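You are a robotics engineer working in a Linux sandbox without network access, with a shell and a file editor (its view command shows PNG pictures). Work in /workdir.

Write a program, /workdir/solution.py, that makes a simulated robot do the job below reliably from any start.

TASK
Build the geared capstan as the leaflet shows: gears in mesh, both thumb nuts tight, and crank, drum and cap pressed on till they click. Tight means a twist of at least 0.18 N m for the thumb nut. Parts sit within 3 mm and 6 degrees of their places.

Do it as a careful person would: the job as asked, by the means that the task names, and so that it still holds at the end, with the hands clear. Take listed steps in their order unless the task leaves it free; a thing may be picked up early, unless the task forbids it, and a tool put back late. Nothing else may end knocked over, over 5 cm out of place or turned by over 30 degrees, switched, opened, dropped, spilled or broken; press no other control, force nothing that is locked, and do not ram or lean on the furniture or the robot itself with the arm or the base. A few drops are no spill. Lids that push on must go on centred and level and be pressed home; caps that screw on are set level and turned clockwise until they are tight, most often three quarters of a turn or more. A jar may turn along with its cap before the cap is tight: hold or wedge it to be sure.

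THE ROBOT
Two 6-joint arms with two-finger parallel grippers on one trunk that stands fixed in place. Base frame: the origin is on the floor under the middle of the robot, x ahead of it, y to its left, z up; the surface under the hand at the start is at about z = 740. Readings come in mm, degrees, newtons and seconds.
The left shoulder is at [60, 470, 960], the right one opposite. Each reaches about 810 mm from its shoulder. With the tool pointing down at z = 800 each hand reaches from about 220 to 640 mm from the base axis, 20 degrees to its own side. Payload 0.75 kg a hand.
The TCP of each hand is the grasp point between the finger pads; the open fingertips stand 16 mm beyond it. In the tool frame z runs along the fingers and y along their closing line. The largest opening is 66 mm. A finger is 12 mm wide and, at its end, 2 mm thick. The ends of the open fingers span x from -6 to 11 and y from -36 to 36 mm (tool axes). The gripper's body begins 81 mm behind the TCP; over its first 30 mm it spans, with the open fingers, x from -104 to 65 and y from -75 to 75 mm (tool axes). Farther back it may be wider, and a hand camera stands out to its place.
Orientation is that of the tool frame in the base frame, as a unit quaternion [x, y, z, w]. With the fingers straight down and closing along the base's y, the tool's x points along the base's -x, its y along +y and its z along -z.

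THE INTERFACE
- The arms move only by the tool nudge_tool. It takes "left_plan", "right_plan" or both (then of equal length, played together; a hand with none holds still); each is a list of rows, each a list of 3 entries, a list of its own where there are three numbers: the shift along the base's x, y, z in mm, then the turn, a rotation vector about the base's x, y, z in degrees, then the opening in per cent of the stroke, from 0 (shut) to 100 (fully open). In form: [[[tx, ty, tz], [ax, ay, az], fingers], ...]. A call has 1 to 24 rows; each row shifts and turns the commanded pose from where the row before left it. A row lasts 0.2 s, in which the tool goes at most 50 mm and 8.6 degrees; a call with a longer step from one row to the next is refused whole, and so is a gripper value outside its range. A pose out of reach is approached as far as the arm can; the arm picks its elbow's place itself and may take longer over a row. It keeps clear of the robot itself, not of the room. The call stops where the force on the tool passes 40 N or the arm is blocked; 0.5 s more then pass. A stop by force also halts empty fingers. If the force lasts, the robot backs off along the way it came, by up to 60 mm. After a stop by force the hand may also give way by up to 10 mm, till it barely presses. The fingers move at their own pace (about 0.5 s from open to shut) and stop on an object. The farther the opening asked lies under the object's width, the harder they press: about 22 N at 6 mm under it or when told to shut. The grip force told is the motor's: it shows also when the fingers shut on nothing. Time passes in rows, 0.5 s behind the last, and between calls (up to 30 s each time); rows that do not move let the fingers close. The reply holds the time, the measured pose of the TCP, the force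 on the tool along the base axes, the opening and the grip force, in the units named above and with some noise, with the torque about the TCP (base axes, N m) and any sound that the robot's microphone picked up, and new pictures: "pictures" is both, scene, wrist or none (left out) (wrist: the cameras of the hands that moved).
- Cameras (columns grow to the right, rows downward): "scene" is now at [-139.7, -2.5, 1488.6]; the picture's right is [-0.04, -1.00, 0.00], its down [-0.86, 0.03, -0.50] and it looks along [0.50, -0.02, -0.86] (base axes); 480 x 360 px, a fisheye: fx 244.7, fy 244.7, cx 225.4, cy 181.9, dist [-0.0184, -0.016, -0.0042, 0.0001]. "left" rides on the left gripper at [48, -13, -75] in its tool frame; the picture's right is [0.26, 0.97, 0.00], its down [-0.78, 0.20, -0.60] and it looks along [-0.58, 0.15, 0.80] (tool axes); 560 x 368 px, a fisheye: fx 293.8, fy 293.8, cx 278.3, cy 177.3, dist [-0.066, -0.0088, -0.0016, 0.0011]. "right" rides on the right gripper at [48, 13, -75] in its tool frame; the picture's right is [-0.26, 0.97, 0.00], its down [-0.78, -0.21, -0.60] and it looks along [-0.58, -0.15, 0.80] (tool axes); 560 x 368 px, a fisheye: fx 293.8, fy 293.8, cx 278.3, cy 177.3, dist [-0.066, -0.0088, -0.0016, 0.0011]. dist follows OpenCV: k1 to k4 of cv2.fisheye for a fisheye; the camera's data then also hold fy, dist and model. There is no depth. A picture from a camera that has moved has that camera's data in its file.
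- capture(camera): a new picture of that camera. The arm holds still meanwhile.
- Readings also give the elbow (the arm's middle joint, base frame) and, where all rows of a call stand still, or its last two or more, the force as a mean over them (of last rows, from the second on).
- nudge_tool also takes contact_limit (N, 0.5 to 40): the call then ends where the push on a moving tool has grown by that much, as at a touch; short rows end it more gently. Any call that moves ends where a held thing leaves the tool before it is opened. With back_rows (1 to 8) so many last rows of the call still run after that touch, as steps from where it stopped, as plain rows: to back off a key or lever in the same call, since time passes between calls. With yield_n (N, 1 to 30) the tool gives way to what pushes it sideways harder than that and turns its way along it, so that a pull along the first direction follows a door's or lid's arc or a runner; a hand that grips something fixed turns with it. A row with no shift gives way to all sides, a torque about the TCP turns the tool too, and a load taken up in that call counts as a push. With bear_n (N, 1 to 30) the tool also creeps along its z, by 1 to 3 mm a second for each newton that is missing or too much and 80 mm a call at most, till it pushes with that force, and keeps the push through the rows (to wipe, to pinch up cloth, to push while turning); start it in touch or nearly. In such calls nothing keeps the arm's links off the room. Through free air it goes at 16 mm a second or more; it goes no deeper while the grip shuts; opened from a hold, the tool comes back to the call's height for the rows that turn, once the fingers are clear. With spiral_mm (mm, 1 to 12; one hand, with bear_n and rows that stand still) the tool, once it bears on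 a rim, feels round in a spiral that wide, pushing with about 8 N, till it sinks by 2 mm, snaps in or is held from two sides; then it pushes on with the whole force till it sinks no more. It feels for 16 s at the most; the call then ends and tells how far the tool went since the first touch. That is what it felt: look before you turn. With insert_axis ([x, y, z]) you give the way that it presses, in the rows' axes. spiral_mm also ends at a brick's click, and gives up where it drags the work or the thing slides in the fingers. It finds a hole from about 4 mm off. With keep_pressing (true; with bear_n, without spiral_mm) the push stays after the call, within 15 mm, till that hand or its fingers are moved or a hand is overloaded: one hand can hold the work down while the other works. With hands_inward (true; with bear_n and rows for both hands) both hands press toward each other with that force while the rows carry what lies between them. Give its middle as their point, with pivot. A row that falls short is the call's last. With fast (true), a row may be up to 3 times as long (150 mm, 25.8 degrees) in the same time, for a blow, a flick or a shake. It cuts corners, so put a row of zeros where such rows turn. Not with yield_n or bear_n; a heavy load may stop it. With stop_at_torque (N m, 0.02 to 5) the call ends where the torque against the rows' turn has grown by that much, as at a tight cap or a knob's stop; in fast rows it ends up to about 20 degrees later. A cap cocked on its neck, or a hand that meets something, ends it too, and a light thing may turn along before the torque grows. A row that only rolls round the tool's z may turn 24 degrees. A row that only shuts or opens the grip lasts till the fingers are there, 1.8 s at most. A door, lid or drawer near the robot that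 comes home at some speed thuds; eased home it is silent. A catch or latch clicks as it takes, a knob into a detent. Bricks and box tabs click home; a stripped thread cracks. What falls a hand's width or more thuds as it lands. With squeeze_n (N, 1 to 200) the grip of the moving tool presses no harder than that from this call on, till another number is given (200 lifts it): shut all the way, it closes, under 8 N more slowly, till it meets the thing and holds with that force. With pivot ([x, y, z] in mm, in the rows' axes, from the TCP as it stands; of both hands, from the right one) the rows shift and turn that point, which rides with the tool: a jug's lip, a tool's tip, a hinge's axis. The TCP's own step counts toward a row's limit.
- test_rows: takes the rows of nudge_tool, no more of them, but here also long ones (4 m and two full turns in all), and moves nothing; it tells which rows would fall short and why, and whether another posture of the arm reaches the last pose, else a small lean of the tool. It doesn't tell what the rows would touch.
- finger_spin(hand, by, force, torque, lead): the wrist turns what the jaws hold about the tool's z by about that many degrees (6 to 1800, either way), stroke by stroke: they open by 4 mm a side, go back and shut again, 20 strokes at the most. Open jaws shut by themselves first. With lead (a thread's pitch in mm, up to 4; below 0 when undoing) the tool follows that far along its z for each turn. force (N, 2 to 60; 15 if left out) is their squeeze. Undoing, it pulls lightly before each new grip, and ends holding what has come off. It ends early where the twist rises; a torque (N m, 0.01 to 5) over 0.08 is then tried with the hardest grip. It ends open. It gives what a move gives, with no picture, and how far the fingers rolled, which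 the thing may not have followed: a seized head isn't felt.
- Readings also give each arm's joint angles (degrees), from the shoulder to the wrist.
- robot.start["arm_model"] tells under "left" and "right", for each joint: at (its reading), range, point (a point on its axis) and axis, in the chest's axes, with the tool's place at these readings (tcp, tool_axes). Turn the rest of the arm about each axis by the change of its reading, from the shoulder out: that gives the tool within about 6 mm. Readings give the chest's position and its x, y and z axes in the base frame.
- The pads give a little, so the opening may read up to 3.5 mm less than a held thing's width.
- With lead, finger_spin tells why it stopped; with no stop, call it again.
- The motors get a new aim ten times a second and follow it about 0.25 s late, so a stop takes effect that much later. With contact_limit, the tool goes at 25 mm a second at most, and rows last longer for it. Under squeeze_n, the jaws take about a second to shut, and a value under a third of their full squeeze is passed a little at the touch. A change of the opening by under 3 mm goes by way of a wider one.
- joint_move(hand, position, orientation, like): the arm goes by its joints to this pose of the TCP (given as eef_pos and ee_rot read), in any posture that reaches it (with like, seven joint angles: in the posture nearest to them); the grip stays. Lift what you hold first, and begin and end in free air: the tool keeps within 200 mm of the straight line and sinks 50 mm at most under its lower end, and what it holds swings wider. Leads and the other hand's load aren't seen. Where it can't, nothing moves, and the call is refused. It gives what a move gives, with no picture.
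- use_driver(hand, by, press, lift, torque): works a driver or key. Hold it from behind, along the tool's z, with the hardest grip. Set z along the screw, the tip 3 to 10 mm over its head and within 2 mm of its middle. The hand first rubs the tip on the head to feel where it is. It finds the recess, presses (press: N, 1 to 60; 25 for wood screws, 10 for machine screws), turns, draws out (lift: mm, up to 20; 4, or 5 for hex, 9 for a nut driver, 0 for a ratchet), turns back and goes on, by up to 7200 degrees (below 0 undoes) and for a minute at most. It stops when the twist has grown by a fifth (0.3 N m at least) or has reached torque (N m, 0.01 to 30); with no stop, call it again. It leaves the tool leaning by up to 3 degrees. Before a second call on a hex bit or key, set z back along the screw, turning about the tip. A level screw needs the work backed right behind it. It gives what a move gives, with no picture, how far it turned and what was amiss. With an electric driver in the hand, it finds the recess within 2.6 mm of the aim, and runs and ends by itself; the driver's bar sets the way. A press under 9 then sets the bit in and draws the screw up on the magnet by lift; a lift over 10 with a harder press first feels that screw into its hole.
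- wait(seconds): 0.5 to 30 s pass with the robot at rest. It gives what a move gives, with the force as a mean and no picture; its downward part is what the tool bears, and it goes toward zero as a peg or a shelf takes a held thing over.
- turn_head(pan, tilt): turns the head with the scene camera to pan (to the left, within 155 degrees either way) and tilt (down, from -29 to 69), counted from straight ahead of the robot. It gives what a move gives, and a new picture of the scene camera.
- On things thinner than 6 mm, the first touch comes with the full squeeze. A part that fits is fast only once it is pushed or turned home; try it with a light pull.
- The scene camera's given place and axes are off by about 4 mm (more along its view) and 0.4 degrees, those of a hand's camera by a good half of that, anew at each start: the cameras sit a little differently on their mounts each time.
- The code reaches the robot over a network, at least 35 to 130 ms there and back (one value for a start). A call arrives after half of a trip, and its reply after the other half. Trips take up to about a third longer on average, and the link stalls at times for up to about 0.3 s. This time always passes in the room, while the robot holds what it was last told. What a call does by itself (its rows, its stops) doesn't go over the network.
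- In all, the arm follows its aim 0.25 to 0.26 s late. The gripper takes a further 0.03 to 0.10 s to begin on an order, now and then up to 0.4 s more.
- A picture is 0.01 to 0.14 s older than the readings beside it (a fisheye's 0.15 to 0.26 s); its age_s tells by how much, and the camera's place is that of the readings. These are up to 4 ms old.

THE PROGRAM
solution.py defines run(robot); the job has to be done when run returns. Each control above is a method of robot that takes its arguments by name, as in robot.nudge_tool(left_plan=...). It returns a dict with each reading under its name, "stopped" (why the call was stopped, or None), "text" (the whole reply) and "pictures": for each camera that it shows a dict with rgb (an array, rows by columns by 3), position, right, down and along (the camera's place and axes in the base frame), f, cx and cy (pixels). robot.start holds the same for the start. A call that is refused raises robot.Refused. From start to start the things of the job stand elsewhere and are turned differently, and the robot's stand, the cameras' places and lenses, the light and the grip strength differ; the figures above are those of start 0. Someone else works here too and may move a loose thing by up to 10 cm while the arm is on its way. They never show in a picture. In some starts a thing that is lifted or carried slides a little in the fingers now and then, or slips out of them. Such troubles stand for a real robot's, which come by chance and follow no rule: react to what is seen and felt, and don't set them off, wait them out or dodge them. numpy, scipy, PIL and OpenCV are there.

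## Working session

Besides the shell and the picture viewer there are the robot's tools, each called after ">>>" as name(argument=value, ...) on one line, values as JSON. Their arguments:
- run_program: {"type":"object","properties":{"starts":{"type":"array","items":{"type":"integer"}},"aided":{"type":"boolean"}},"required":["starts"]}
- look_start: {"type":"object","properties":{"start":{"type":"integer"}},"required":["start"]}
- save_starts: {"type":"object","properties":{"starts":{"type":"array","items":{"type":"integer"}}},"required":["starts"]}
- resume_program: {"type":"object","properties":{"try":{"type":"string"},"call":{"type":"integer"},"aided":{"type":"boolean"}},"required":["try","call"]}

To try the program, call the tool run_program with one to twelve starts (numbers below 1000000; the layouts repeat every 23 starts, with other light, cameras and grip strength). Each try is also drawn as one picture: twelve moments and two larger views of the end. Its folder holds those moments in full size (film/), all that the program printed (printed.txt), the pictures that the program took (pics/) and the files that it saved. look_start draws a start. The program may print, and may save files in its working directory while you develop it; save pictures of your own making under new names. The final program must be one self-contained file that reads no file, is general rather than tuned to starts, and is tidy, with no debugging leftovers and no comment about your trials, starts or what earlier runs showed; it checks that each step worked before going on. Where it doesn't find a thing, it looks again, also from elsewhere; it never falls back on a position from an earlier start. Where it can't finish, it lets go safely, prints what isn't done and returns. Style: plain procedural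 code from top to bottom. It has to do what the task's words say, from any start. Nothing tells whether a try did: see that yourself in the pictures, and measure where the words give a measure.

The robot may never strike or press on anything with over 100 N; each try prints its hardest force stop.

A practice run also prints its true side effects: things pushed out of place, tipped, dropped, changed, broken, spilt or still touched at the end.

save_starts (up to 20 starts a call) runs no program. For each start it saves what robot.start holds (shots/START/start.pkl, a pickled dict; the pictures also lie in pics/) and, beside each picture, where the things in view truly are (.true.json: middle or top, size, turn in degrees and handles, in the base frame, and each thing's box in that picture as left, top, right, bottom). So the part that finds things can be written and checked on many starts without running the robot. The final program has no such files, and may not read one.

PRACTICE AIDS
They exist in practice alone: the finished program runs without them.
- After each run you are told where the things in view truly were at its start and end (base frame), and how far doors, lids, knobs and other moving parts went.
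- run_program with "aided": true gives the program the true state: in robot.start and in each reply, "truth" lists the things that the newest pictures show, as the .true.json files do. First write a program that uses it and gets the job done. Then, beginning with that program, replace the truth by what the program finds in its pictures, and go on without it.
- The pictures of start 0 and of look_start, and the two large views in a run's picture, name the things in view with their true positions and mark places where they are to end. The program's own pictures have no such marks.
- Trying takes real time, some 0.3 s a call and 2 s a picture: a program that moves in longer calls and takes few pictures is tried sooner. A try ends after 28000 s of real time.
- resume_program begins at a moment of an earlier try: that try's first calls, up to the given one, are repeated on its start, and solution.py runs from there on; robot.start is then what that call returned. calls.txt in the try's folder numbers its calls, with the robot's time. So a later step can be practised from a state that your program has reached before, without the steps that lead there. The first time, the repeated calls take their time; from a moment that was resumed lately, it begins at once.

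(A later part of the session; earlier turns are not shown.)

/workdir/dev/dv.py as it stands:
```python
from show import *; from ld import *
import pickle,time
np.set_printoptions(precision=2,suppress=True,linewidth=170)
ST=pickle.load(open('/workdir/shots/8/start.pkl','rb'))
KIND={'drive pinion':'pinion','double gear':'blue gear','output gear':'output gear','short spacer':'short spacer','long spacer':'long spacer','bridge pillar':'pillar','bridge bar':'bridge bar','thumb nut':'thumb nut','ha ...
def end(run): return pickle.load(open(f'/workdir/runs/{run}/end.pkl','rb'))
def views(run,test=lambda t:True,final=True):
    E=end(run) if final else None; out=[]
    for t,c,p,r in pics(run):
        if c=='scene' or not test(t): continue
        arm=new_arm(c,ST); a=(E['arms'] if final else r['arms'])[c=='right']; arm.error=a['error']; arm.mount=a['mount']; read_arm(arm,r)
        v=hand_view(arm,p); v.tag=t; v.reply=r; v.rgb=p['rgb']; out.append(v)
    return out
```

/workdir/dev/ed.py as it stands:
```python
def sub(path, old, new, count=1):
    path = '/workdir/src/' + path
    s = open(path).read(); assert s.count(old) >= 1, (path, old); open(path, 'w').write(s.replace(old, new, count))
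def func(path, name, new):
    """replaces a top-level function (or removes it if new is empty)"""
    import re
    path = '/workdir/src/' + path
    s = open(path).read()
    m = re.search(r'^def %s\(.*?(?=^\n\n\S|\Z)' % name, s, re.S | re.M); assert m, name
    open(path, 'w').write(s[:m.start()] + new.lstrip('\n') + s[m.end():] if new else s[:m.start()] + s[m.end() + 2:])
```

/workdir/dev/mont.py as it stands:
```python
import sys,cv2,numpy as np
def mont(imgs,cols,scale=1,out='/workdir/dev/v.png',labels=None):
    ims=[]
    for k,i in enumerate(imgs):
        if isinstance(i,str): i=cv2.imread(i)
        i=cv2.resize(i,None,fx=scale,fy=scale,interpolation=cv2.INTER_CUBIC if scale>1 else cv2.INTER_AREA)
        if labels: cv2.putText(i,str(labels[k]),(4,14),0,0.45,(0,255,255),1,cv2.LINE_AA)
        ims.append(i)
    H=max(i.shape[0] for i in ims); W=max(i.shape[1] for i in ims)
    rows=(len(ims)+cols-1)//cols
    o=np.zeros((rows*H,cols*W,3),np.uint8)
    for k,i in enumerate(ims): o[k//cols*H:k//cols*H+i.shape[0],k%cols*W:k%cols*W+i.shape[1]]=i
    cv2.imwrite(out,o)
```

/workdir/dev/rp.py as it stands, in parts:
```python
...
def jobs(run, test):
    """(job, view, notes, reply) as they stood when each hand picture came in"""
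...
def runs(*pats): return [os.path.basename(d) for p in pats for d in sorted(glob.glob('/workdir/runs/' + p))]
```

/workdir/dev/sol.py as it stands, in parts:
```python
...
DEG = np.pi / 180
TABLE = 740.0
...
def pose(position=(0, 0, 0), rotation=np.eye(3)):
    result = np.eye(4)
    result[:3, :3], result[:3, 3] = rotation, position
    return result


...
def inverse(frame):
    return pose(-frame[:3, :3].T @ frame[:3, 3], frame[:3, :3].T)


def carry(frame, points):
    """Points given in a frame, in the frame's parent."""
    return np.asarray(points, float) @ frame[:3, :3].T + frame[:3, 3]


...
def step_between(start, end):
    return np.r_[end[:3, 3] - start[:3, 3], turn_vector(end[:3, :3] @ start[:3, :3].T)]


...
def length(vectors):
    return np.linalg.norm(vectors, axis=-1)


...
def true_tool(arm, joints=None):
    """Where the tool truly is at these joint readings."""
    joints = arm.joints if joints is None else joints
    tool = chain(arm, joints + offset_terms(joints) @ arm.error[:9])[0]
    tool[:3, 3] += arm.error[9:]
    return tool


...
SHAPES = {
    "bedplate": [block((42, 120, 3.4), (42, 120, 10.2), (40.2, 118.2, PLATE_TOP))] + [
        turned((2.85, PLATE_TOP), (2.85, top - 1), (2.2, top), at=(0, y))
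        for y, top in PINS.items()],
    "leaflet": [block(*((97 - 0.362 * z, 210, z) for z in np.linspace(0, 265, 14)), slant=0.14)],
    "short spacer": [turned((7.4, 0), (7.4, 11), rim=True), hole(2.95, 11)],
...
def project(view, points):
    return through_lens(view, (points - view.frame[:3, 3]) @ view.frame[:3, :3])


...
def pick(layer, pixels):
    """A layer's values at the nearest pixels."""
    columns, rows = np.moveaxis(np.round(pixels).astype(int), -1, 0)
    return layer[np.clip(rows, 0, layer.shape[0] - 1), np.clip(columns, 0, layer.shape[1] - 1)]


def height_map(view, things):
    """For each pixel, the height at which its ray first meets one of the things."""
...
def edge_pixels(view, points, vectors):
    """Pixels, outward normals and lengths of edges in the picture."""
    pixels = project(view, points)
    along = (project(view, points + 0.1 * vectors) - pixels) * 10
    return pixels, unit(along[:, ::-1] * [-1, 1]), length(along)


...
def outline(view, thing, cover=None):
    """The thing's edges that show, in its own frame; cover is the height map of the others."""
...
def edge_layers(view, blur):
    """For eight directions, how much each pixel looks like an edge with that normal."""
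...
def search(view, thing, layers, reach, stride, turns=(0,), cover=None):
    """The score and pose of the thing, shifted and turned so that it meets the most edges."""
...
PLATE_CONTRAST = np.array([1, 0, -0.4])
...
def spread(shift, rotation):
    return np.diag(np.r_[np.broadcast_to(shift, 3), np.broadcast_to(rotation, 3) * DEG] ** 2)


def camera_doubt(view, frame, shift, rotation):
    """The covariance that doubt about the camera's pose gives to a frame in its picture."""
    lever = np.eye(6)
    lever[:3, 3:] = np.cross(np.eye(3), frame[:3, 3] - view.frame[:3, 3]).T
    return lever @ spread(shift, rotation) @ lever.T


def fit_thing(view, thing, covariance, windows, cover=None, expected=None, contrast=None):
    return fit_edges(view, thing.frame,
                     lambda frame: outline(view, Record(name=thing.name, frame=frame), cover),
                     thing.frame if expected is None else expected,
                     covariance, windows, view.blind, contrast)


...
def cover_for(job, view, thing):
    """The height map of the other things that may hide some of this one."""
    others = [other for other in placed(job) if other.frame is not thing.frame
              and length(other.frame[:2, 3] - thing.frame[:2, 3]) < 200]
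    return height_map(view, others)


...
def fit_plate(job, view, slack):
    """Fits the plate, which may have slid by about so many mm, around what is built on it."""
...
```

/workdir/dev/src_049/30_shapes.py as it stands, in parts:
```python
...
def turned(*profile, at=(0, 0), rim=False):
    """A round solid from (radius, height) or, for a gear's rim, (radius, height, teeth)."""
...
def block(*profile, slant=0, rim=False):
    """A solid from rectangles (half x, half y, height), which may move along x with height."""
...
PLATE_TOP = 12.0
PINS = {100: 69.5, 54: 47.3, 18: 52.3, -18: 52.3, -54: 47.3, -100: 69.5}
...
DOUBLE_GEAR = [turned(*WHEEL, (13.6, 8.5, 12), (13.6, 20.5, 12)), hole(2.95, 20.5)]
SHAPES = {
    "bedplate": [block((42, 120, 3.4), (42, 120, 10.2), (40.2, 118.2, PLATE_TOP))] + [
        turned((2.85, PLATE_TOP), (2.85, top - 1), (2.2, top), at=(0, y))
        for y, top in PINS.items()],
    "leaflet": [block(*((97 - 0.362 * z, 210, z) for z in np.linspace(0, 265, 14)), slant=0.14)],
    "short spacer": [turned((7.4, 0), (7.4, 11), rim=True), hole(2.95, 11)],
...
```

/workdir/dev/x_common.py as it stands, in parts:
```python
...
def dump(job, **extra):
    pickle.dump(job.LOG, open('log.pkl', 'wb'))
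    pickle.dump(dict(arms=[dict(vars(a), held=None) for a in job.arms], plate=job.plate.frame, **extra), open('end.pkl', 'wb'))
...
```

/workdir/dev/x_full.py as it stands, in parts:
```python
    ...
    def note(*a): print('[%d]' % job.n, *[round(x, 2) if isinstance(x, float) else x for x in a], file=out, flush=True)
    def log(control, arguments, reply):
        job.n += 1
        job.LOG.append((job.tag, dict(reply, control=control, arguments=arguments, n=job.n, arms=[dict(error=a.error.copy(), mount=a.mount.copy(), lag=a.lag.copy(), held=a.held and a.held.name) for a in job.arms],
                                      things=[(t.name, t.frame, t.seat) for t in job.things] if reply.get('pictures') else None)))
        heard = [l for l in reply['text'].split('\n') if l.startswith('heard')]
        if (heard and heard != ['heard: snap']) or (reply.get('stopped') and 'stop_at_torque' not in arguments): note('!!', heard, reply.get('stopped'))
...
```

View /workdir/dev/v.png

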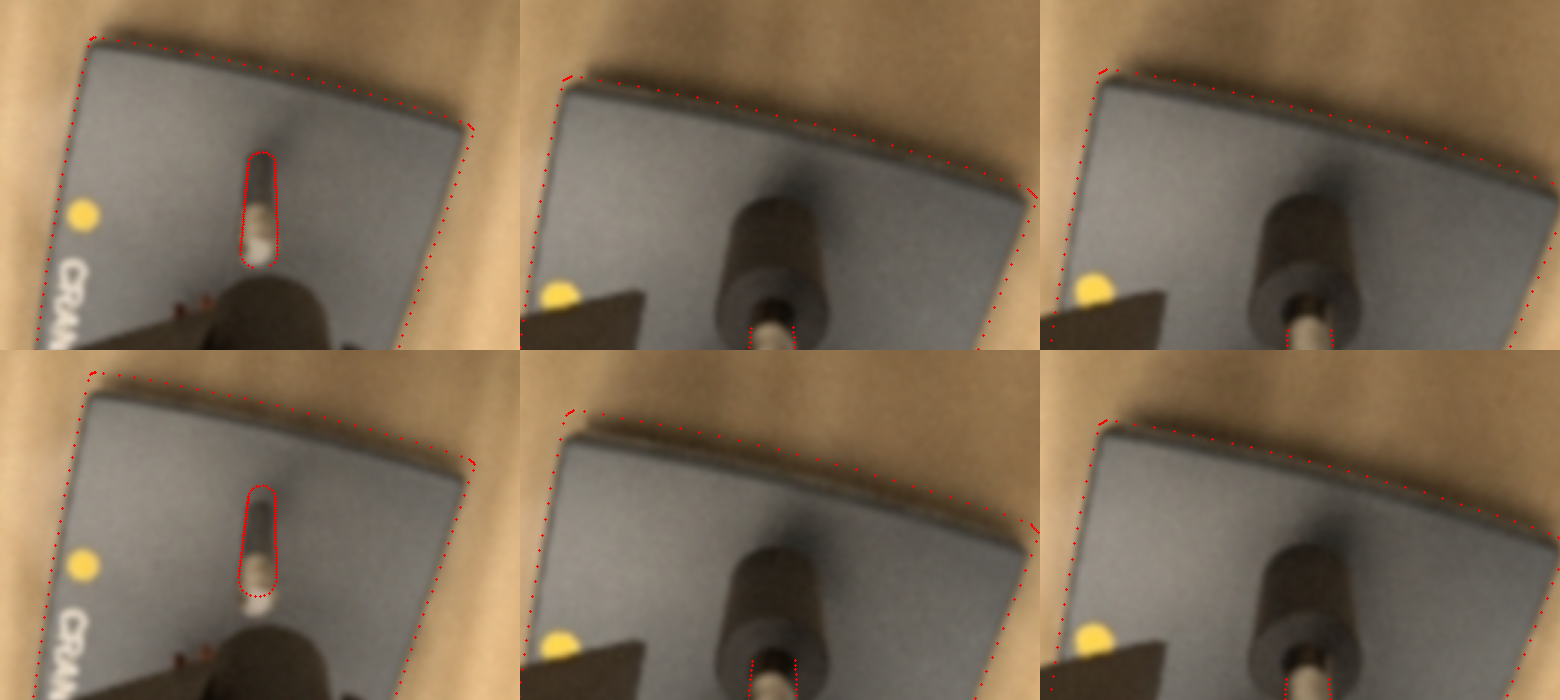

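```bash
cd /workdir/dev && grep -n "PLATE_CONTRAST\|contrast" ../src/*.py | cut -c1-160; cat > pl2.py <<'EOF'
from rp import *
import sys, pickle
def new_fit(job, view, slack, k=100, c=(1,0,-1)):
    plate = job.plate
    cover = cover_for(job, view, plate)
    doubt = camera_doubt(view, plate.frame, 1, 0.25) + spread((slack, slack, 0), (0, 0, slack / 3))
    windows = (30, 20, 10, 5) if slack > 5 else (10, 5)
    tints = Record(**{**vars(view), "image": k * np.log(view.image + 10)})
    rough = fit_thing(tints, plate, doubt, windows, cover, contrast=np.array(c)).frame
    fit = fit_thing(view, Record(name=plate.name, frame=rough), doubt, (2.5, 1.5), cover, plate.frame)
    fit.rough = rough
    return fit
R=[]
for run in runs(*sys.argv[2:]):
    if not os.path.exists(f'/workdir/runs/{run}/log.pkl'): continue
    for job, v, N, r in jobs(run, lambda t, n: re.search(r'(^|; )plate \d', n)):
        if sum(n.startswith('plate ') for n in N) > 1: continue
        a = fit_plate(job, v, 1.5); b = new_fit(job, v, 1.5, 150)
        foot = carry(true_tool(v.arm), [0,0,16]); foot[2] = TABLE + 50
        loc = carry(inverse(job.plate.frame), foot)
        da, db, dr = (job.plate.frame[:3,:3].T @ (carry(f, loc) - foot) for f in (a.frame, b.frame, b.rough))
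        R.append((run, v.n, v.tag, a.found, b.found, da, db, dr))
        if length(da - db) > 0.9: print(run, v.n, v.tag, 'old %.2f'%a.found, da.round(1), 'new %.2f'%b.found, db.round(1), flush=True)
pickle.dump(R, open(sys.argv[1], 'wb')); print(len(R))
EOF
(timeout 570 python3 pl2.py pa.pkl '049_start92*' '049_start931' > l1.txt 2>&1 &) ; timeout 570 python3 pl2.py pb.pkl '049_start93[2-9]' '049_start941' > l2.txt 2>&1; sleep 15; cat l1.txt l2.txt | cut -c1-200
```

```text
../src/40_sight.py:132:def find_edges(view, pixels, normals, window, contrast=None):
../src/40_sight.py:142:    slopes = length(slopes) if contrast is None else slopes @ contrast
../src/40_sight.py:159:def fit_edges(view, frame, edges_at, expected, covariance, windows, blind, contrast=None):
../src/40_sight.py:177:        offsets, clearness = find_edges(view, pixels, normals, window, contrast)
../src/47_scene.py:74:                            contrast=PLATE_CONTRAST)
../src/50_calibrate.py:5:PLATE_CONTRAST = np.array([1, 0, -0.4])
../src/50_calibrate.py:27:def fit_thing(view, thing, covariance, windows, cover=None, expected=None, contrast=None):
../src/50_calibrate.py:31:                     covariance, windows, view.blind, contrast)
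../src/50_calibrate.py:55:                                contrast=PLATE_CONTRAST).frame
../src/60_measure.py:166:    rough = fit_thing(view, plate, doubt, windows, cover, contrast=PLATE_CONTRAST).frame
049_start922 377 thumb nut old 0.95 [ 0.1 -0.4 -0. ] new 0.98 [ 0.1 -3.1 -0.1]
049_start922 662 crank old 0.98 [ 0.2 -0.   0.6] new 0.98 [0.3 1.3 0.9]
049_start922 671 crank old 0.99 [-0.1 -0.3  0.4] new 0.99 [-0.2  0.8  1.1]
049_start924 84 short spacer old 0.91 [ 0.2  0.6 -0.2] new 0.92 [ 0.5 -0.5 -0.9]
049_start924 517 thumb nut old 0.98 [-0.7 -0.1 -0.2] new 0.93 [-0.7  1.4 -0.1]
049_start924 528 thumb nut old 0.98 [-1.   0.4 -0. ] new 0.95 [-1.   1.9  0. ]
049_start924 534 thumb nut old 0.99 [-1.7  0.2  0. ] new 0.95 [-1.6  1.6  0.1]
049_start924 543 thumb nut old 0.98 [ 0.4 -0.3 -0.1] new 0.95 [ 0.4  1.2 -0. ]
049_start924 550 thumb nut old 0.98 [ 0.  -0.1  0.1] new 0.95 [0.  1.3 0.1]
049_start924 556 thumb nut old 0.98 [-0.2  0.2  0. ] new 0.95 [-0.1  1.7  0. ]
049_start924 563 thumb nut old 0.98 [-1.  -0.1 -0.2] new 0.94 [-0.9  1.4 -0.1]
049_start924 572 thumb nut old 0.98 [ 0.  -0.   0.2] new 0.94 [0.1 1.4 0.3]
049_start924 579 thumb nut old 0.98 [ 0.1  0.  -0.3] new 0.94 [ 0.1  1.5 -0.2]
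049_start924 589 thumb nut old 0.98 [-0.1  0.2  0.1] new 0.97 [-0.1  1.7  0.2]
049_start924 594 thumb nut old 0.98 [-0.7 -0.2  0.1] new 0.90 [-0.7  1.2  0.1]
049_start924 602 thumb nut old 0.98 [-0.5  0.1  0. ] new 0.96 [-0.5  1.6  0.1]
049_start924 610 thumb nut old 0.98 [-0.5  0.3 -0.1] new 0.96 [-0.4  1.8 -0. ]
049_start924 617 thumb nut old 0.98 [-0.6 -0.1  0.2] new 0.97 [-0.5  1.4  0.3]
049_start926 68 ready old 0.87 [0.5 0.3 0.1] new 0.59 [-3.8  1.9  5.7]
049_start926 399 thumb nut old 0.93 [-0.8 -0.1 -0.2] new 0.96 [-0.8 -2.8 -0.4]
049_start926 699 crank old 0.97 [-0.5  0.1  0.2] new 0.93 [-0.5 -1.3 -0.2]
049_start929 64 ready old 0.91 [-0.3  0.3  0.8] new 0.92 [ 0.6 -0.5 -0.9]
049_start929 110 long spacer old 0.91 [-0.2 -0.1 -0.4] new 0.93 [-0.1 -0.9 -0.8]
049_start929 388 thumb nut old 0.96 [-0.1 -0.5  0.2] new 0.92 [-0.1  0.9  0.4]
049_start929 520 thumb nut old 0.98 [-0.3 -0.7 -0.3] new 0.92 [-0.2  0.7 -0.2]
049_start929 526 thumb nut old 0.98 [-0.1  0.1 -0.1] new 0.94 [-0.1  1.6 -0. ]
049_start929 534 thumb nut old 0.98 [ 0.3 -0.1  0. ] new 0.91 [0.3 1.4 0.2]
049_start929 540 thumb nut old 0.98 [-2.1  0.1  0. ] new 0.95 [-2.   1.6  0.1]
049_start929 548 thumb nut old 0.95 [-0.5 -0.1 -0.1] new 0.95 [-0.5  1.5  0. ]
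049_start929 557 thumb nut old 0.97 [-0.8  0.1 -0. ] new 0.93 [-0.7  1.6  0.1]
049_start929 569 thumb nut old 0.96 [-1.5 -0.2  0.1] new 0.93 [-1.5  1.3  0.3]
049_start929 577 thumb nut old 0.96 [ 0.   0.3 -0. ] new 0.92 [0.1 1.8 0.1]
049_start929 582 thumb nut old 0.98 [-0.6 -0.   0.1] new 0.93 [-0.6  1.5  0.1]
049_start929 593 thumb nut old 0.98 [-3.5  0.  -0.2] new 0.93 [-3.4  1.6 -0.1]
049_start929 602 thumb nut old 0.98 [-1.8  0.1  0.3] new 0.94 [-1.7  1.5  0.3]
049_start929 609 thumb nut old 0.98 [-1.   0.2 -0.1] new 0.94 [-1.   1.8 -0. ]
049_start929 616 thumb nut old 0.98 [-0.8 -0.1 -0.2] new 0.93 [-0.8  1.4 -0.2]
049_start929 624 thumb nut old 0.98 [ 0.4 -0.2  0.1] new 0.95 [0.4 1.3 0.1]
049_start929 632 thumb nut old 0.97 [-0.3  0.1  0.3] new 0.93 [-0.2  1.6  0.4]
049_start929 670 crank old 0.97 [ 0.1  0.7 -0. ] new 0.99 [-0.1 -0.3 -0.1]
049_start929 679 crank old 0.96 [-0.1 -0.1  0.5] new 0.98 [-0.3 -1.2  0.1]
049_start931 726 crank old 0.98 [ 0.1 -0.9 -0.6] new 0.98 [-0.   0.4 -0.1]
376
049_start932 64 ready old 0.91 [ 0.3 -0.2  0. ] new 0.90 [ 0.8 -0.7 -0.9]
049_start932 122 short spacer old 0.83 [0.1 0.6 0.3] new 0.89 [ 0.3 -0.4 -0.1]
049_start932 146 long spacer old 0.88 [-0.1  0.4  0.5] new 0.93 [ 0.  -0.4  0.1]
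049_start932 168 pinion old 0.88 [-0.1  1.3  1.2] new 0.90 [-0.1  0.2  0.8]
049_start932 282 pillar old 0.81 [-1.   3.4 -0.5] new 0.71 [-0.7  0.2 -0.4]
049_start932 301 pillar old 0.77 [-1.3  0.4  0. ] new 0.83 [-1.1 -2.6  0. ]
049_start932 306 pillar old 0.78 [-0.5  2.8 -0.8] new 0.84 [-0.1 -0.3 -0.7]
049_start932 317 pillar old 0.79 [-0.5  0.1  0.2] new 0.79 [-0.1 -3.   0.4]
049_start932 322 pillar old 0.80 [-0.4  3.2 -1. ] new 0.82 [-0.1 -0.3 -0.9]
049_start932 352 pillar old 0.75 [-0.3  2.6 -0.6] new 0.84 [-0.1 -0.7 -0.7]
049_start932 372 pillar old 0.76 [-0.1  0.2 -0.1] new 0.79 [ 0.1 -3.1 -0.1]
049_start933 360 thumb nut old 0.92 [-0.1  0.  -0. ] new 0.96 [-0.1 -2.5 -0.3]
049_start933 638 crank old 0.97 [-0.1 -0.9  0.3] new 0.96 [-0.2  0.   0.6]
049_start933 645 crank old 0.98 [-0.1 -0.1  0. ] new 0.98 [-0.2  0.8  0.5]
049_start934 66 ready old 0.93 [-0.4 -0.5 -0.9] new 0.95 [-0.9 -0.1 -0.1]
049_start934 392 thumb nut old 0.85 [ 0.8 -0.   0.2] new 0.97 [ 0.8 -2.8  0.1]
049_start939 697 crank old 0.99 [0.1 0.1 0. ] new 0.99 [-0.   1.6  0.8]
346
```

```bash
cd /workdir/dev && cat > pl3.py <<'EOF'
from rp import *
from mont import mont
import sys
exec(open('pl2.py').read().split('R=[]')[0])
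P=[]
cases = [(a.split(':')[0], int(a.split(':')[1])) for a in sys.argv[1:]]
for run, n in cases:
  for job, v, N, r in jobs(run, lambda t, x: re.search(r'(^|; )plate \d', x)):
    if v.n != n: continue
    cover = cover_for(job, v, job.plate)
    a = fit_plate(job, v, 1.5); b = new_fit(job, v, 1.5, 150)
    img = cv2.resize(np.clip(v.image,0,255).astype(np.uint8)[:, :, ::-1], None, fx=2.5, fy=2.5, interpolation=cv2.INTER_CUBIC).copy()
    for f, col in ((a.frame, (0,0,255)), (b.frame, (0,255,0))):
        pts, _ = outline(v, Record(name='bedplate', frame=f), cover)
        for p in project(v, carry(f, pts)): cv2.circle(img, tuple(np.round((p+0.5)*2.5-0.5).astype(int)), 1, col, -1)
    P.append((f'{run} {n}', img[0:620, 400:1000]))
mont([p for n,p in P],3,1,labels=[n for n,p in P])
EOF
python3 pl3.py 049_start922:377 049_start926:399 049_start934:392 049_start924:528 049_start929:548 049_start939:697; for r in 922:377 926:399 934:392 933:360; do awk -v n=${r##*:} '{m=substr($1,2,length($1)-2)+0; if (m>=n-1 && m<=n+22) print}' ../runs/049_start${r%%:*}/notes.txt | grep -E "plate|seek|nut on" | cut -c1-120; echo; done
```

```text
[377] plate 0.95 0.86 449.82 [-0.03 -0.27 -0.22  0.1  -0.08 -0.09]
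[380] seek t 658.1 [ -0.96 100.05  68.29] F [-1.7, 0.6, 4.8] M [-0.12, -0.13, 0.08] w 24.4  []
[381] seek t 660.6 [ -0.94 100.73  64.56] F [-2.5, -0.4, 0.6] M [-0.16, -0.32, -0.12] w 24.4  []
[383] plate 0.92 0.85 443.98 [-0.2   0.03 -0.    0.1   0.06  0.23]
[383] nut on [-0.17  1.29 61.23] 3.93
[387] plate 1.0 0.93 270.0 [ 0.09  0.44  0.01 -0.03  0.01  0.11]
[392] plate 1.0 0.93 271.88 [-0.36 -0.06  0.34 -0.09  0.06 -0.02]
[397] plate 1.0 0.93 275.51 [ 0.02  0.21 -0.04 -0.05  0.05  0.17]

[399] plate 0.92 0.87 464.58 [-0.77 -0.06  0.03 -0.14 -0.03 -0.01]
[403] seek t 676.6 [ -1.15 100.68  68.41] F [-2.3, 2.1, 3.6] M [-0.12, -0.23, -0.05] w 24.8  []
[404] seek t 679.1 [ -1.09 100.56  63.66] F [7.0, -1.2, 2.5] M [-0.06, -0.07, 0.03] w 24.8  []
[406] plate 0.95 0.92 455.03 [-0.42  0.42 -0.44 -0.03 -0.01  0.18]
[406] nut on [ 0.16 -0.31 60.27] 1.62
[410] plate 1.0 0.9 269.32 [ 0.51  0.    0.36 -0.03 -0.02  0.16]
[416] plate 0.98 0.81 264.75 [-2.19  0.44  0.31  0.01  0.13  0.85]

[392] plate 0.85 0.64 449.83 [ 0.88 -0.19  0.21 -0.04 -0.07  0.02]
[395] seek t 674.5 [ -0.78 100.86  65.67] F [1.2, 1.2, 3.6] M [0.03, 0.11, -0.03] w 24.4  []
[397] plate 0.68 0.21 469.23 [-0.2   0.32  0.14 -0.15 -0.15  0.15]
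[397] nut on [ 0.03  1.16 61.6 ] 3.4
[401] plate 0.98 0.84 285.7 [0.03 0.45 0.38 0.03 0.05 0.09]
[408] plate 1.0 0.92 277.39 [ 0.54 -0.09  0.23 -0.05  0.07 -0.2 ]

[360] plate 0.94 0.91 447.36 [-0.13 -0.02  0.02 -0.05 -0.05 -0.04]
[363] seek t 606.4 [ -0.76 101.26  65.96] F [-3.9, 2.6, 2.4] M [-0.03, -0.15, 0.0] w 24.5  []
[365] plate 0.82 0.56 456.3 [ 0.06 -0.54 -0.22  0.04 -0.03  0.23]
[365] nut on [-0.2   1.47 60.96] 1.57
[369] plate 1.0 0.92 267.65 [-0.01  1.65  0.15  0.04 -0.   -0.06]
[375] plate 1.0 0.92 268.82 [-0.64  0.28  0.19 -0.09  0.06  0.12]
[381] plate 1.0 0.92 265.92 [ 0.23 -0.28 -0.   -0.05  0.02 -0.01]
```

View /workdir/dev/v.png

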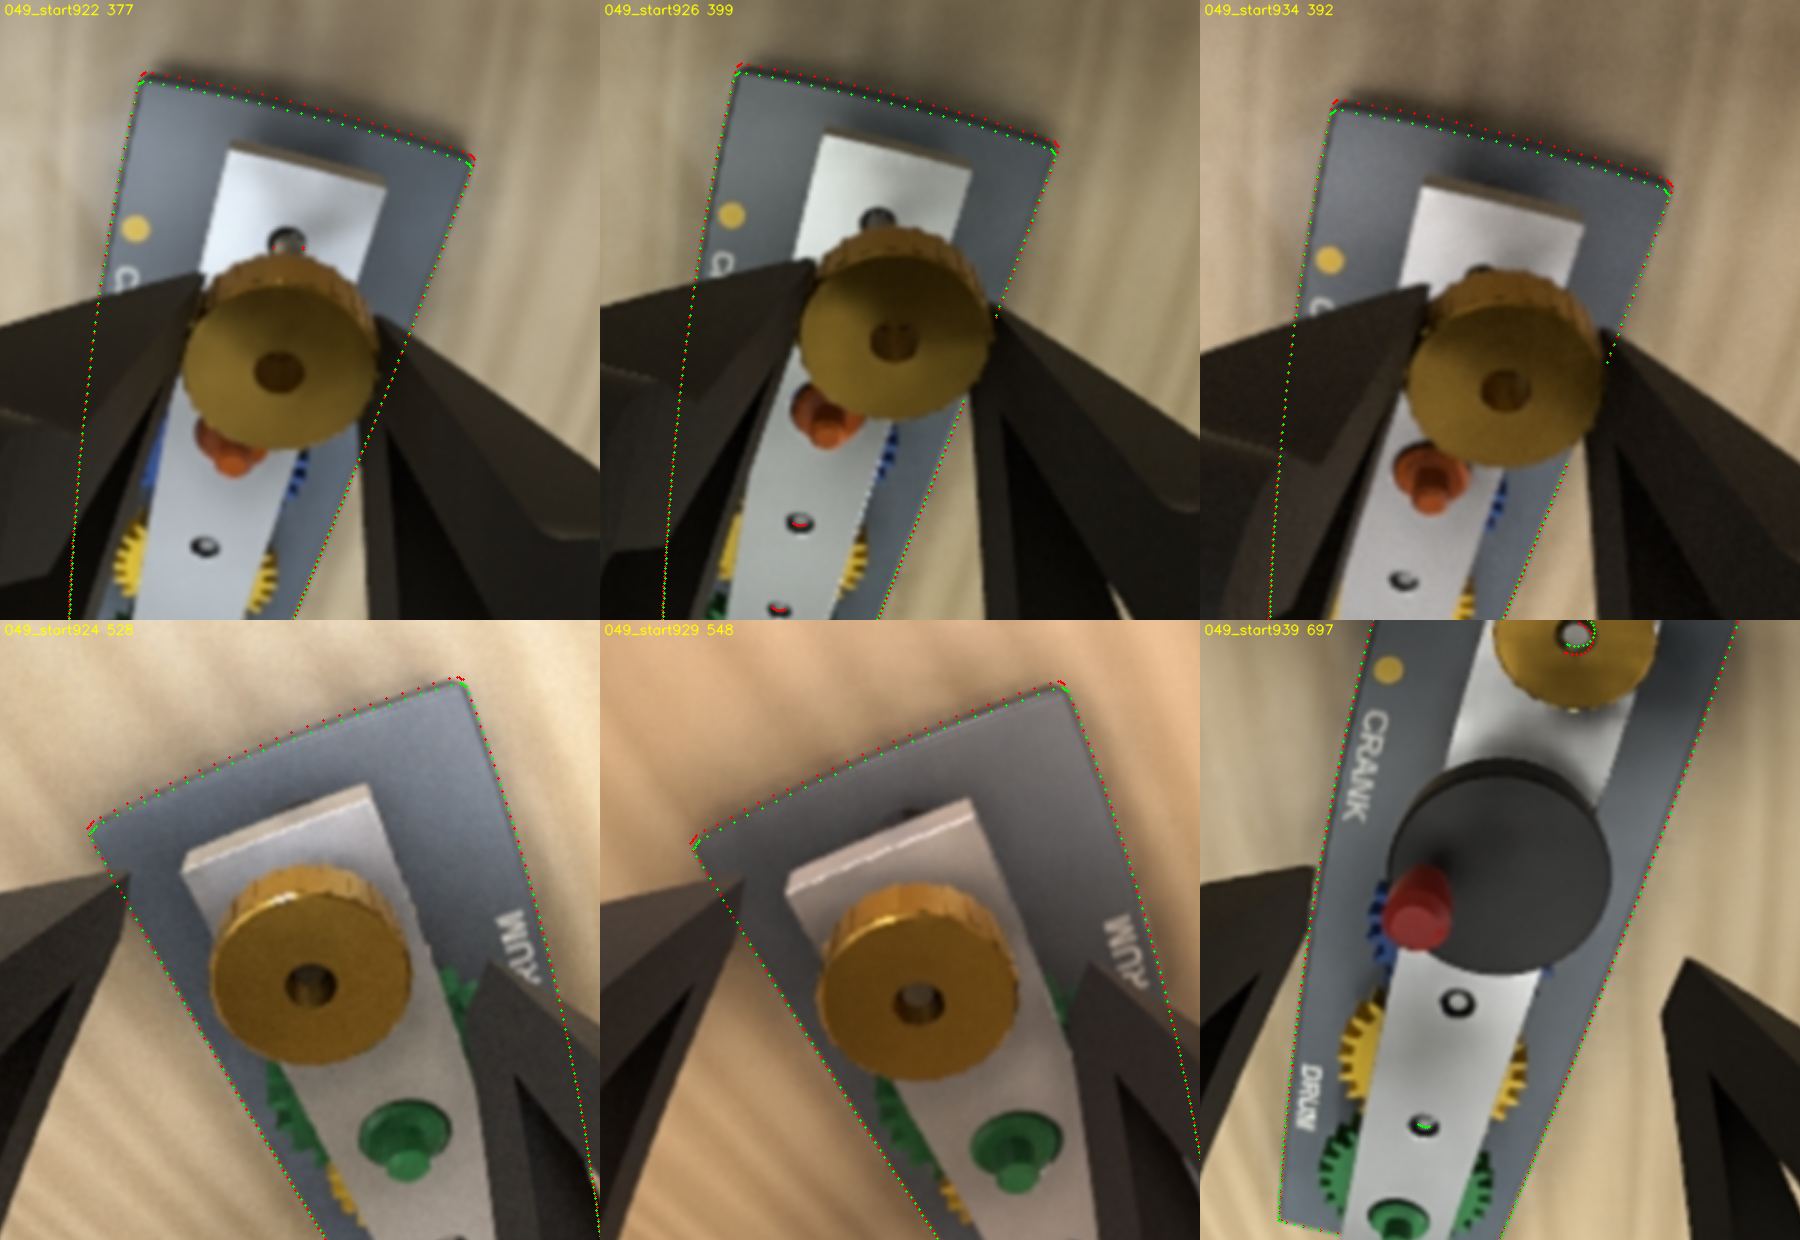

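```bash
cd /workdir/dev && cat > pl4.py <<'EOF'
from rp import *
import sys, pickle
SHAPES['pins'] = SHAPES['bedplate'][1:]
def marks(job, v, frame, layers):
    things = [Record(name='pins', frame=frame)] + [Record(name=p.name, frame=frame @ p.seat) for p in job.parts if p.seat is not None]
    held = [job.builder.held] if job.builder.held else []
    out = []
    for t in things:
        cover = height_map(v, [o for o in things if o is not t] + held)
        pts, vec = outline(v, t, cover)
        if len(pts) < 6: continue
        px, nrm, ln = edge_pixels(v, carry(t.frame, pts), vec @ t.frame[:3,:3].T)
        free = ~pick(v.blind, px)
        h = np.round(np.arctan2(*nrm.T[::-1]) * 8 / np.pi).astype(int) % 8
        val = pick(layers, px)[np.arange(len(px)), h]
        out.append((t.name, (val*ln)[free].sum(), ln[free].sum()))
    return out
R=[]
for run in runs(*sys.argv[2:]):
    if not os.path.exists(f'/workdir/runs/{run}/log.pkl'): continue
    for job, v, N, r in jobs(run, lambda t, n: re.search(r'(^|; )plate \d', n) and t != 'ready'):
        if sum(n.startswith('plate ') for n in N) > 1: continue
        line = [n for n in N if n.startswith('plate ')][0]
        st = [float(x) for x in re.search(r'\[(.*)\]', line)[1].split()]
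        if length(np.array(st[:2])) < 1.2: continue
        b = fit_plate(job, v, 1.5)
        doubt = camera_doubt(v, job.plate.frame, 1, 0.25) + spread((1.5, 1.5, 0), (0, 0, 0.5))
        a = fit_thing(v, job.plate, doubt, (2.5, 1.5), cover_for(job, v, job.plate))
        foot = carry(true_tool(v.arm), [0,0,16]); foot[2] = TABLE + 50
        loc = carry(inverse(job.plate.frame), foot)
        da, db = (job.plate.frame[:3,:3].T @ (carry(f, loc) - foot) for f in (a.frame, b.frame))
        if abs((da - db)[1]) < 1.3: continue
        L = edge_layers(v, 1)
        ma, mb = marks(job, v, a.frame, L), marks(job, v, b.frame, L)
        f = lambda m: sum(x[1] for x in m) / (sum(x[2] for x in m) + 1)
        print(run[4:], v.n, v.tag, 'A %.2f'%a.found, da.round(1), 'B %.2f'%b.found, db.round(1), 'marks %.3f %.3f'%(f(ma), f(mb)), 'pins %.2f %.2f'%(f(ma[:1]), f(mb[:1])), 'A' if f(ma) > f(mb) else '', flush=True)
EOF
(timeout 570 python3 pl4.py pa.pkl '049_*' '038_*' > l1.txt 2>&1 &) ; timeout 570 python3 pl4.py pb.pkl '033_*' '035_*' > l2.txt 2>&1; sleep 5; cat l1.txt l2.txt | cut -c1-200
```

```text
start932 282 pillar A 0.71 [-0.6  0.2 -0.4] B 0.81 [-1.   3.4 -0.5] marks 0.409 0.333 pins 0.52 0.44 A
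start932 306 pillar A 0.83 [-0.2 -0.4 -0.7] B 0.78 [-0.5  2.8 -0.8] marks 0.436 0.380 pins 0.54 0.43 A
start932 322 pillar A 0.82 [-0.1 -0.4 -1. ] B 0.80 [-0.4  3.2 -1. ] marks 0.434 0.348 pins 0.60 0.40 A
start932 352 pillar A 0.84 [-0.  -0.6 -0.6] B 0.75 [-0.3  2.6 -0.6] marks 0.424 0.357 pins 0.51 0.45 A
start933 369 thumb nut A 0.89 [-0.1  0.2  0.2] B 1.00 [-0.2  1.6  0.2] marks 0.590 0.667 pins 0.00 0.00 
start939 373 thumb nut A 0.89 [-0.2 -0.1  0.6] B 1.00 [-0.2  1.3  0.7] marks 0.598 0.644 pins 0.00 0.00 
start939 688 crank A 0.98 [ 0.8  0.4 -0.3] B 0.99 [ 0.9 -0.9 -0.8] marks 0.687 0.656 pins 0.65 0.52 A
start464 661 crank A 0.97 [0.5 0.2 1. ] B 0.98 [ 0.5 -1.1  0.7] marks 0.654 0.654 pins 0.56 0.49 
start461 573 thumb nut A 0.84 [-1.8  0.3 -2. ] B 0.98 [-2.8 -1.1 -0.1] marks 0.450 0.580 pins 0.02 0.18 
start466 295 pillar A 0.77 [ 1.3  0.4 -1.1] B 0.94 [ 1.1  1.7 -0.5] marks 0.418 0.299 pins 0.60 0.59 A
start471 464 thumb nut A 0.87 [ 1.2 -1.  -2.5] B 0.99 [1.2 1.  1.3] marks 0.401 0.632 pins 0.54 0.67 
start472 700 crank A 0.99 [0.2 0.  0.7] B 1.00 [ 0.  -1.3  0.1] marks 0.673 0.664 pins 0.52 0.54 A
start476 650 crank A 0.97 [1.  0.1 0.4] B 0.99 [ 1.  -1.2 -0. ] marks 0.701 0.692 pins 0.55 0.62 A
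```

```bash
cd /workdir/dev && python3 - <<'EOF'
from ed import *
func('60_measure.py', 'fit_plate', '''def found_on_pins(job, view, frame):
    """The length of the edges found on the pins and their parts, with the plate in this pose."""
    things = [Record(name="pins", frame=frame)] + [
        Record(name=part.name, frame=frame @ part.seat)
        for part in job.parts if part.seat is not None]
    fits = [fit_thing(view, thing, spread(0.1, (0.1, 0.1, 0.1 if thing is things[0] else 3)),
                      (1.5,), height_map(view, [other for other in things if other is not thing]))
            for thing in things]
    return sum(fit.found * fit.extent for fit in fits)


def fit_plate(job, view, slack):
    """Fits the plate, which may have slid by about so many mm, around what is built on it.

    Its shadow can pass for its end, so a fit that moves it far has to suit its pins as well.
    """
    plate = job.plate
    cover = cover_for(job, view, plate)
    doubt = camera_doubt(view, plate.frame, 1, 0.25) + spread((slack, slack, 0), (0, 0, slack / 3))
    windows = (30, 20, 10, 5) if slack > 5 else (10, 5)
    rough = fit_thing(view, plate, doubt, windows, cover, contrast=PLATE_CONTRAST).frame
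    fit, near = (fit_thing(view, Record(name=plate.name, frame=start), doubt, (2.5, 1.5), cover,
                           plate.frame) for start in (rough, plate.frame))
    if length(step_between(near.frame, fit.frame)[:2]) > 2 and near.found > fit.found - 0.2:
        job.note("two plates", [(f.found, found_on_pins(job, view, f.frame)) for f in (fit, near)])
        fit = max(fit, near, key=lambda option: found_on_pins(job, view, option.frame))
    job.note("plate", fit.found, fit.least_found, fit.extent, step_between(job.plate.frame, fit.frame) / np.r_[1, 1, 1, DEG, DEG, DEG])
    return fit
''')
sub('30_shapes.py', '''SHAPES = {
    "bedplate": [block((42, 120, 3.4), (42, 120, 10.2), (40.2, 118.2, PLATE_TOP))] + [
        turned((2.85, PLATE_TOP), (2.85, top - 1), (2.2, top), at=(0, y))
        for y, top in PINS.items()],
''', '''PIN_ROW = [turned((2.85, PLATE_TOP), (2.85, top - 1), (2.2, top), at=(0, y))
           for y, top in PINS.items()]
SHAPES = {
    "bedplate": [block((42, 120, 3.4), (42, 120, 10.2), (40.2, 118.2, PLATE_TOP))] + PIN_ROW,
    "pins": PIN_ROW,
''')
EOF
grep -n "SHAPES" ../src/*.py | cut -c1-150
./build.sh dev/x_common.py dev/x_full.py
cat > pl5.py <<'EOF'
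from rp import *
import sys
for run in runs(*sys.argv[1:]):
    if not os.path.exists(f'/workdir/runs/{run}/log.pkl'): continue
    for job, v, N, r in jobs(run, lambda t, n: re.search(r'(^|; )plate \d', n)):
        line = [n for n in N if n.startswith('plate ')][0]
        st = [float(x) for x in re.search(r'\[(.*)\]', line)[1].split()]
        if length(np.array(st[:2])) < 1.5: continue
        log = []; job.note = lambda *a: log.append(a)
        many = sum(n.startswith('plate ') for n in N) > 1
        fit_plate(job, v, 2 if many else 1.5)
        if len(log) > 1: print(run[4:], v.n, v.tag, many, np.round(log[0][1], 2).tolist(), 'was', st[:3], 'now', log[1][-1][:3].round(1), flush=True)
EOF
(timeout 570 python3 pl5.py '049_*' '038_*' > l1.txt 2>&1 &) ; timeout 570 python3 pl5.py '033_*' '035_*' > l2.txt 2>&1; sleep 5; cat l1.txt l2.txt | cut -c1-200
```

```text
../src/30_shapes.py:78:SHAPES = {
../src/40_sight.py:86:        for piece in SHAPES[thing.name]:
../src/40_sight.py:110:    points, vectors = silhouette(SHAPES[thing.name], local.frame[:3, 3])
../src/45_travel.py:26:    rings = SHAPES[thing.name][0].rings
../src/45_travel.py:33:    for piece in SHAPES[thing.name]:
../src/47_scene.py:18:    half_x, half_y = SHAPES[name][0].columns[0][2:4]
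start932 282 pillar False [[0.81, 266.5], [0.71, 341.52]] was [-0.25, 3.54, -0.56] now [-0.8  0.2 -0.2]
start932 306 pillar False [[0.78, 929.21], [0.83, 1277.59]] was [0.02, 2.73, -0.6] now [-0.4 -0.3 -0.6]
start932 322 pillar False [[0.8, 865.51], [0.82, 1240.36]] was [-0.05, 3.04, -0.55] now [-0.5 -0.5 -0.6]
start932 352 pillar False [[0.75, 306.38], [0.84, 418.65]] was [0.07, 2.66, -0.71] now [-0.3 -0.6 -0.6]
start939 90 ready True [[0.36, 145.73], [0.22, 118.34]] was [-5.64, 1.37, -1.98] now [-5.6  1.4 -2. ]
start479 92 ready True [[0.27, 108.02], [0.18, 94.49]] was [-4.52, 1.01, -2.63] now [-4.5  1.  -2.6]
start466 71 ready False [[0.66, 291.33], [0.68, 360.98]] was [-1.69, 0.41, 2.62] now [ 0.3 -0.  -0.6]
start471 464 thumb nut False [[0.99, 1398.26], [0.87, 451.38]] was [1.41, 0.67, 1.29] now [1.4 0.7 1.3]
start479 92 ready True [[0.29, 124.11], [0.18, 98.75]] was [-4.54, -0.01, -1.11] now [-4.5 -0.  -1.1]
```

```bash
cd /workdir && cat dev/x_full.py | head -60; grep -n "truth" src/*.py | cut -c1-100
```

```text
def hook(job):
    out = open('notes.txt', 'w'); job.LOG = []; job.n = getattr(job, 'n', 0); job.tag = getattr(job, 'tag', '')
    def note(*a): print('[%d]' % job.n, *[round(x, 2) if isinstance(x, float) else x for x in a], file=out, flush=True)
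    def log(control, arguments, reply):
        job.n += 1
        job.LOG.append((job.tag, dict(reply, control=control, arguments=arguments, n=job.n, arms=[dict(error=a.error.copy(), mount=a.mount.copy(), lag=a.lag.copy(), held=a.held and a.held.name) for a in job.arms],
                                      things=[(t.name, t.frame, t.seat) for t in job.things] if reply.get('pictures') else None)))
        heard = [l for l in reply['text'].split('\n') if l.startswith('heard')]
        if (heard and heard != ['heard: snap']) or (reply.get('stopped') and 'stop_at_torque' not in arguments): note('!!', heard, reply.get('stopped'))
    def mark():
        state = {k: v for k, v in vars(job).items() if k not in ('robot', 'note', 'log', 'LOG', 'mark')}
        pickle.dump(state, open('state_%d.pkl' % job.n, 'wb')); note('checkpoint')
    job.note, job.log, job.mark = note, log, mark
    return job
RESUME = None
LAST = 99
def run(robot):
    job = new_job(robot)
    if RESUME:
        vars(job).update(pickle.load(open(RESUME, 'rb')))
        for t in job.things: t.kind = getattr(t, "kind", t.name)
        job.surveyed = True
        for arm in job.arms: read_arm(arm, robot.start)
    hook(job)
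    try:
        if not RESUME or job.tag == 'ready': job.step = 0; job.tag = 'ready'; persist(job, get_ready)
        while job.step < min(len(STEPS), LAST):
            name, y, tip, seat = STEPS[job.step]
            job.tag = name; job.note('=====', job.tag, job.LOG[-1][1]['clock'] if job.LOG else '')
            job.mark()
            fit_part(job, name, y, tip, seat)
            job.step += 1
        print('built')
    except Trouble as e:
        job.note('TROUBLE', e); print(job.tag, e)
    finally: dump(job)
    try:
        free_hands(job)
        for arm in job.arms: park(job, arm)
        play(job, job.builder, [row(job.builder)], pictures='scene')
    finally: dump(job)
src/80_build.py:139:    job.note("stroke", step.turned / DEG, (arm.joints[5] - before) / DEG, reply[
```

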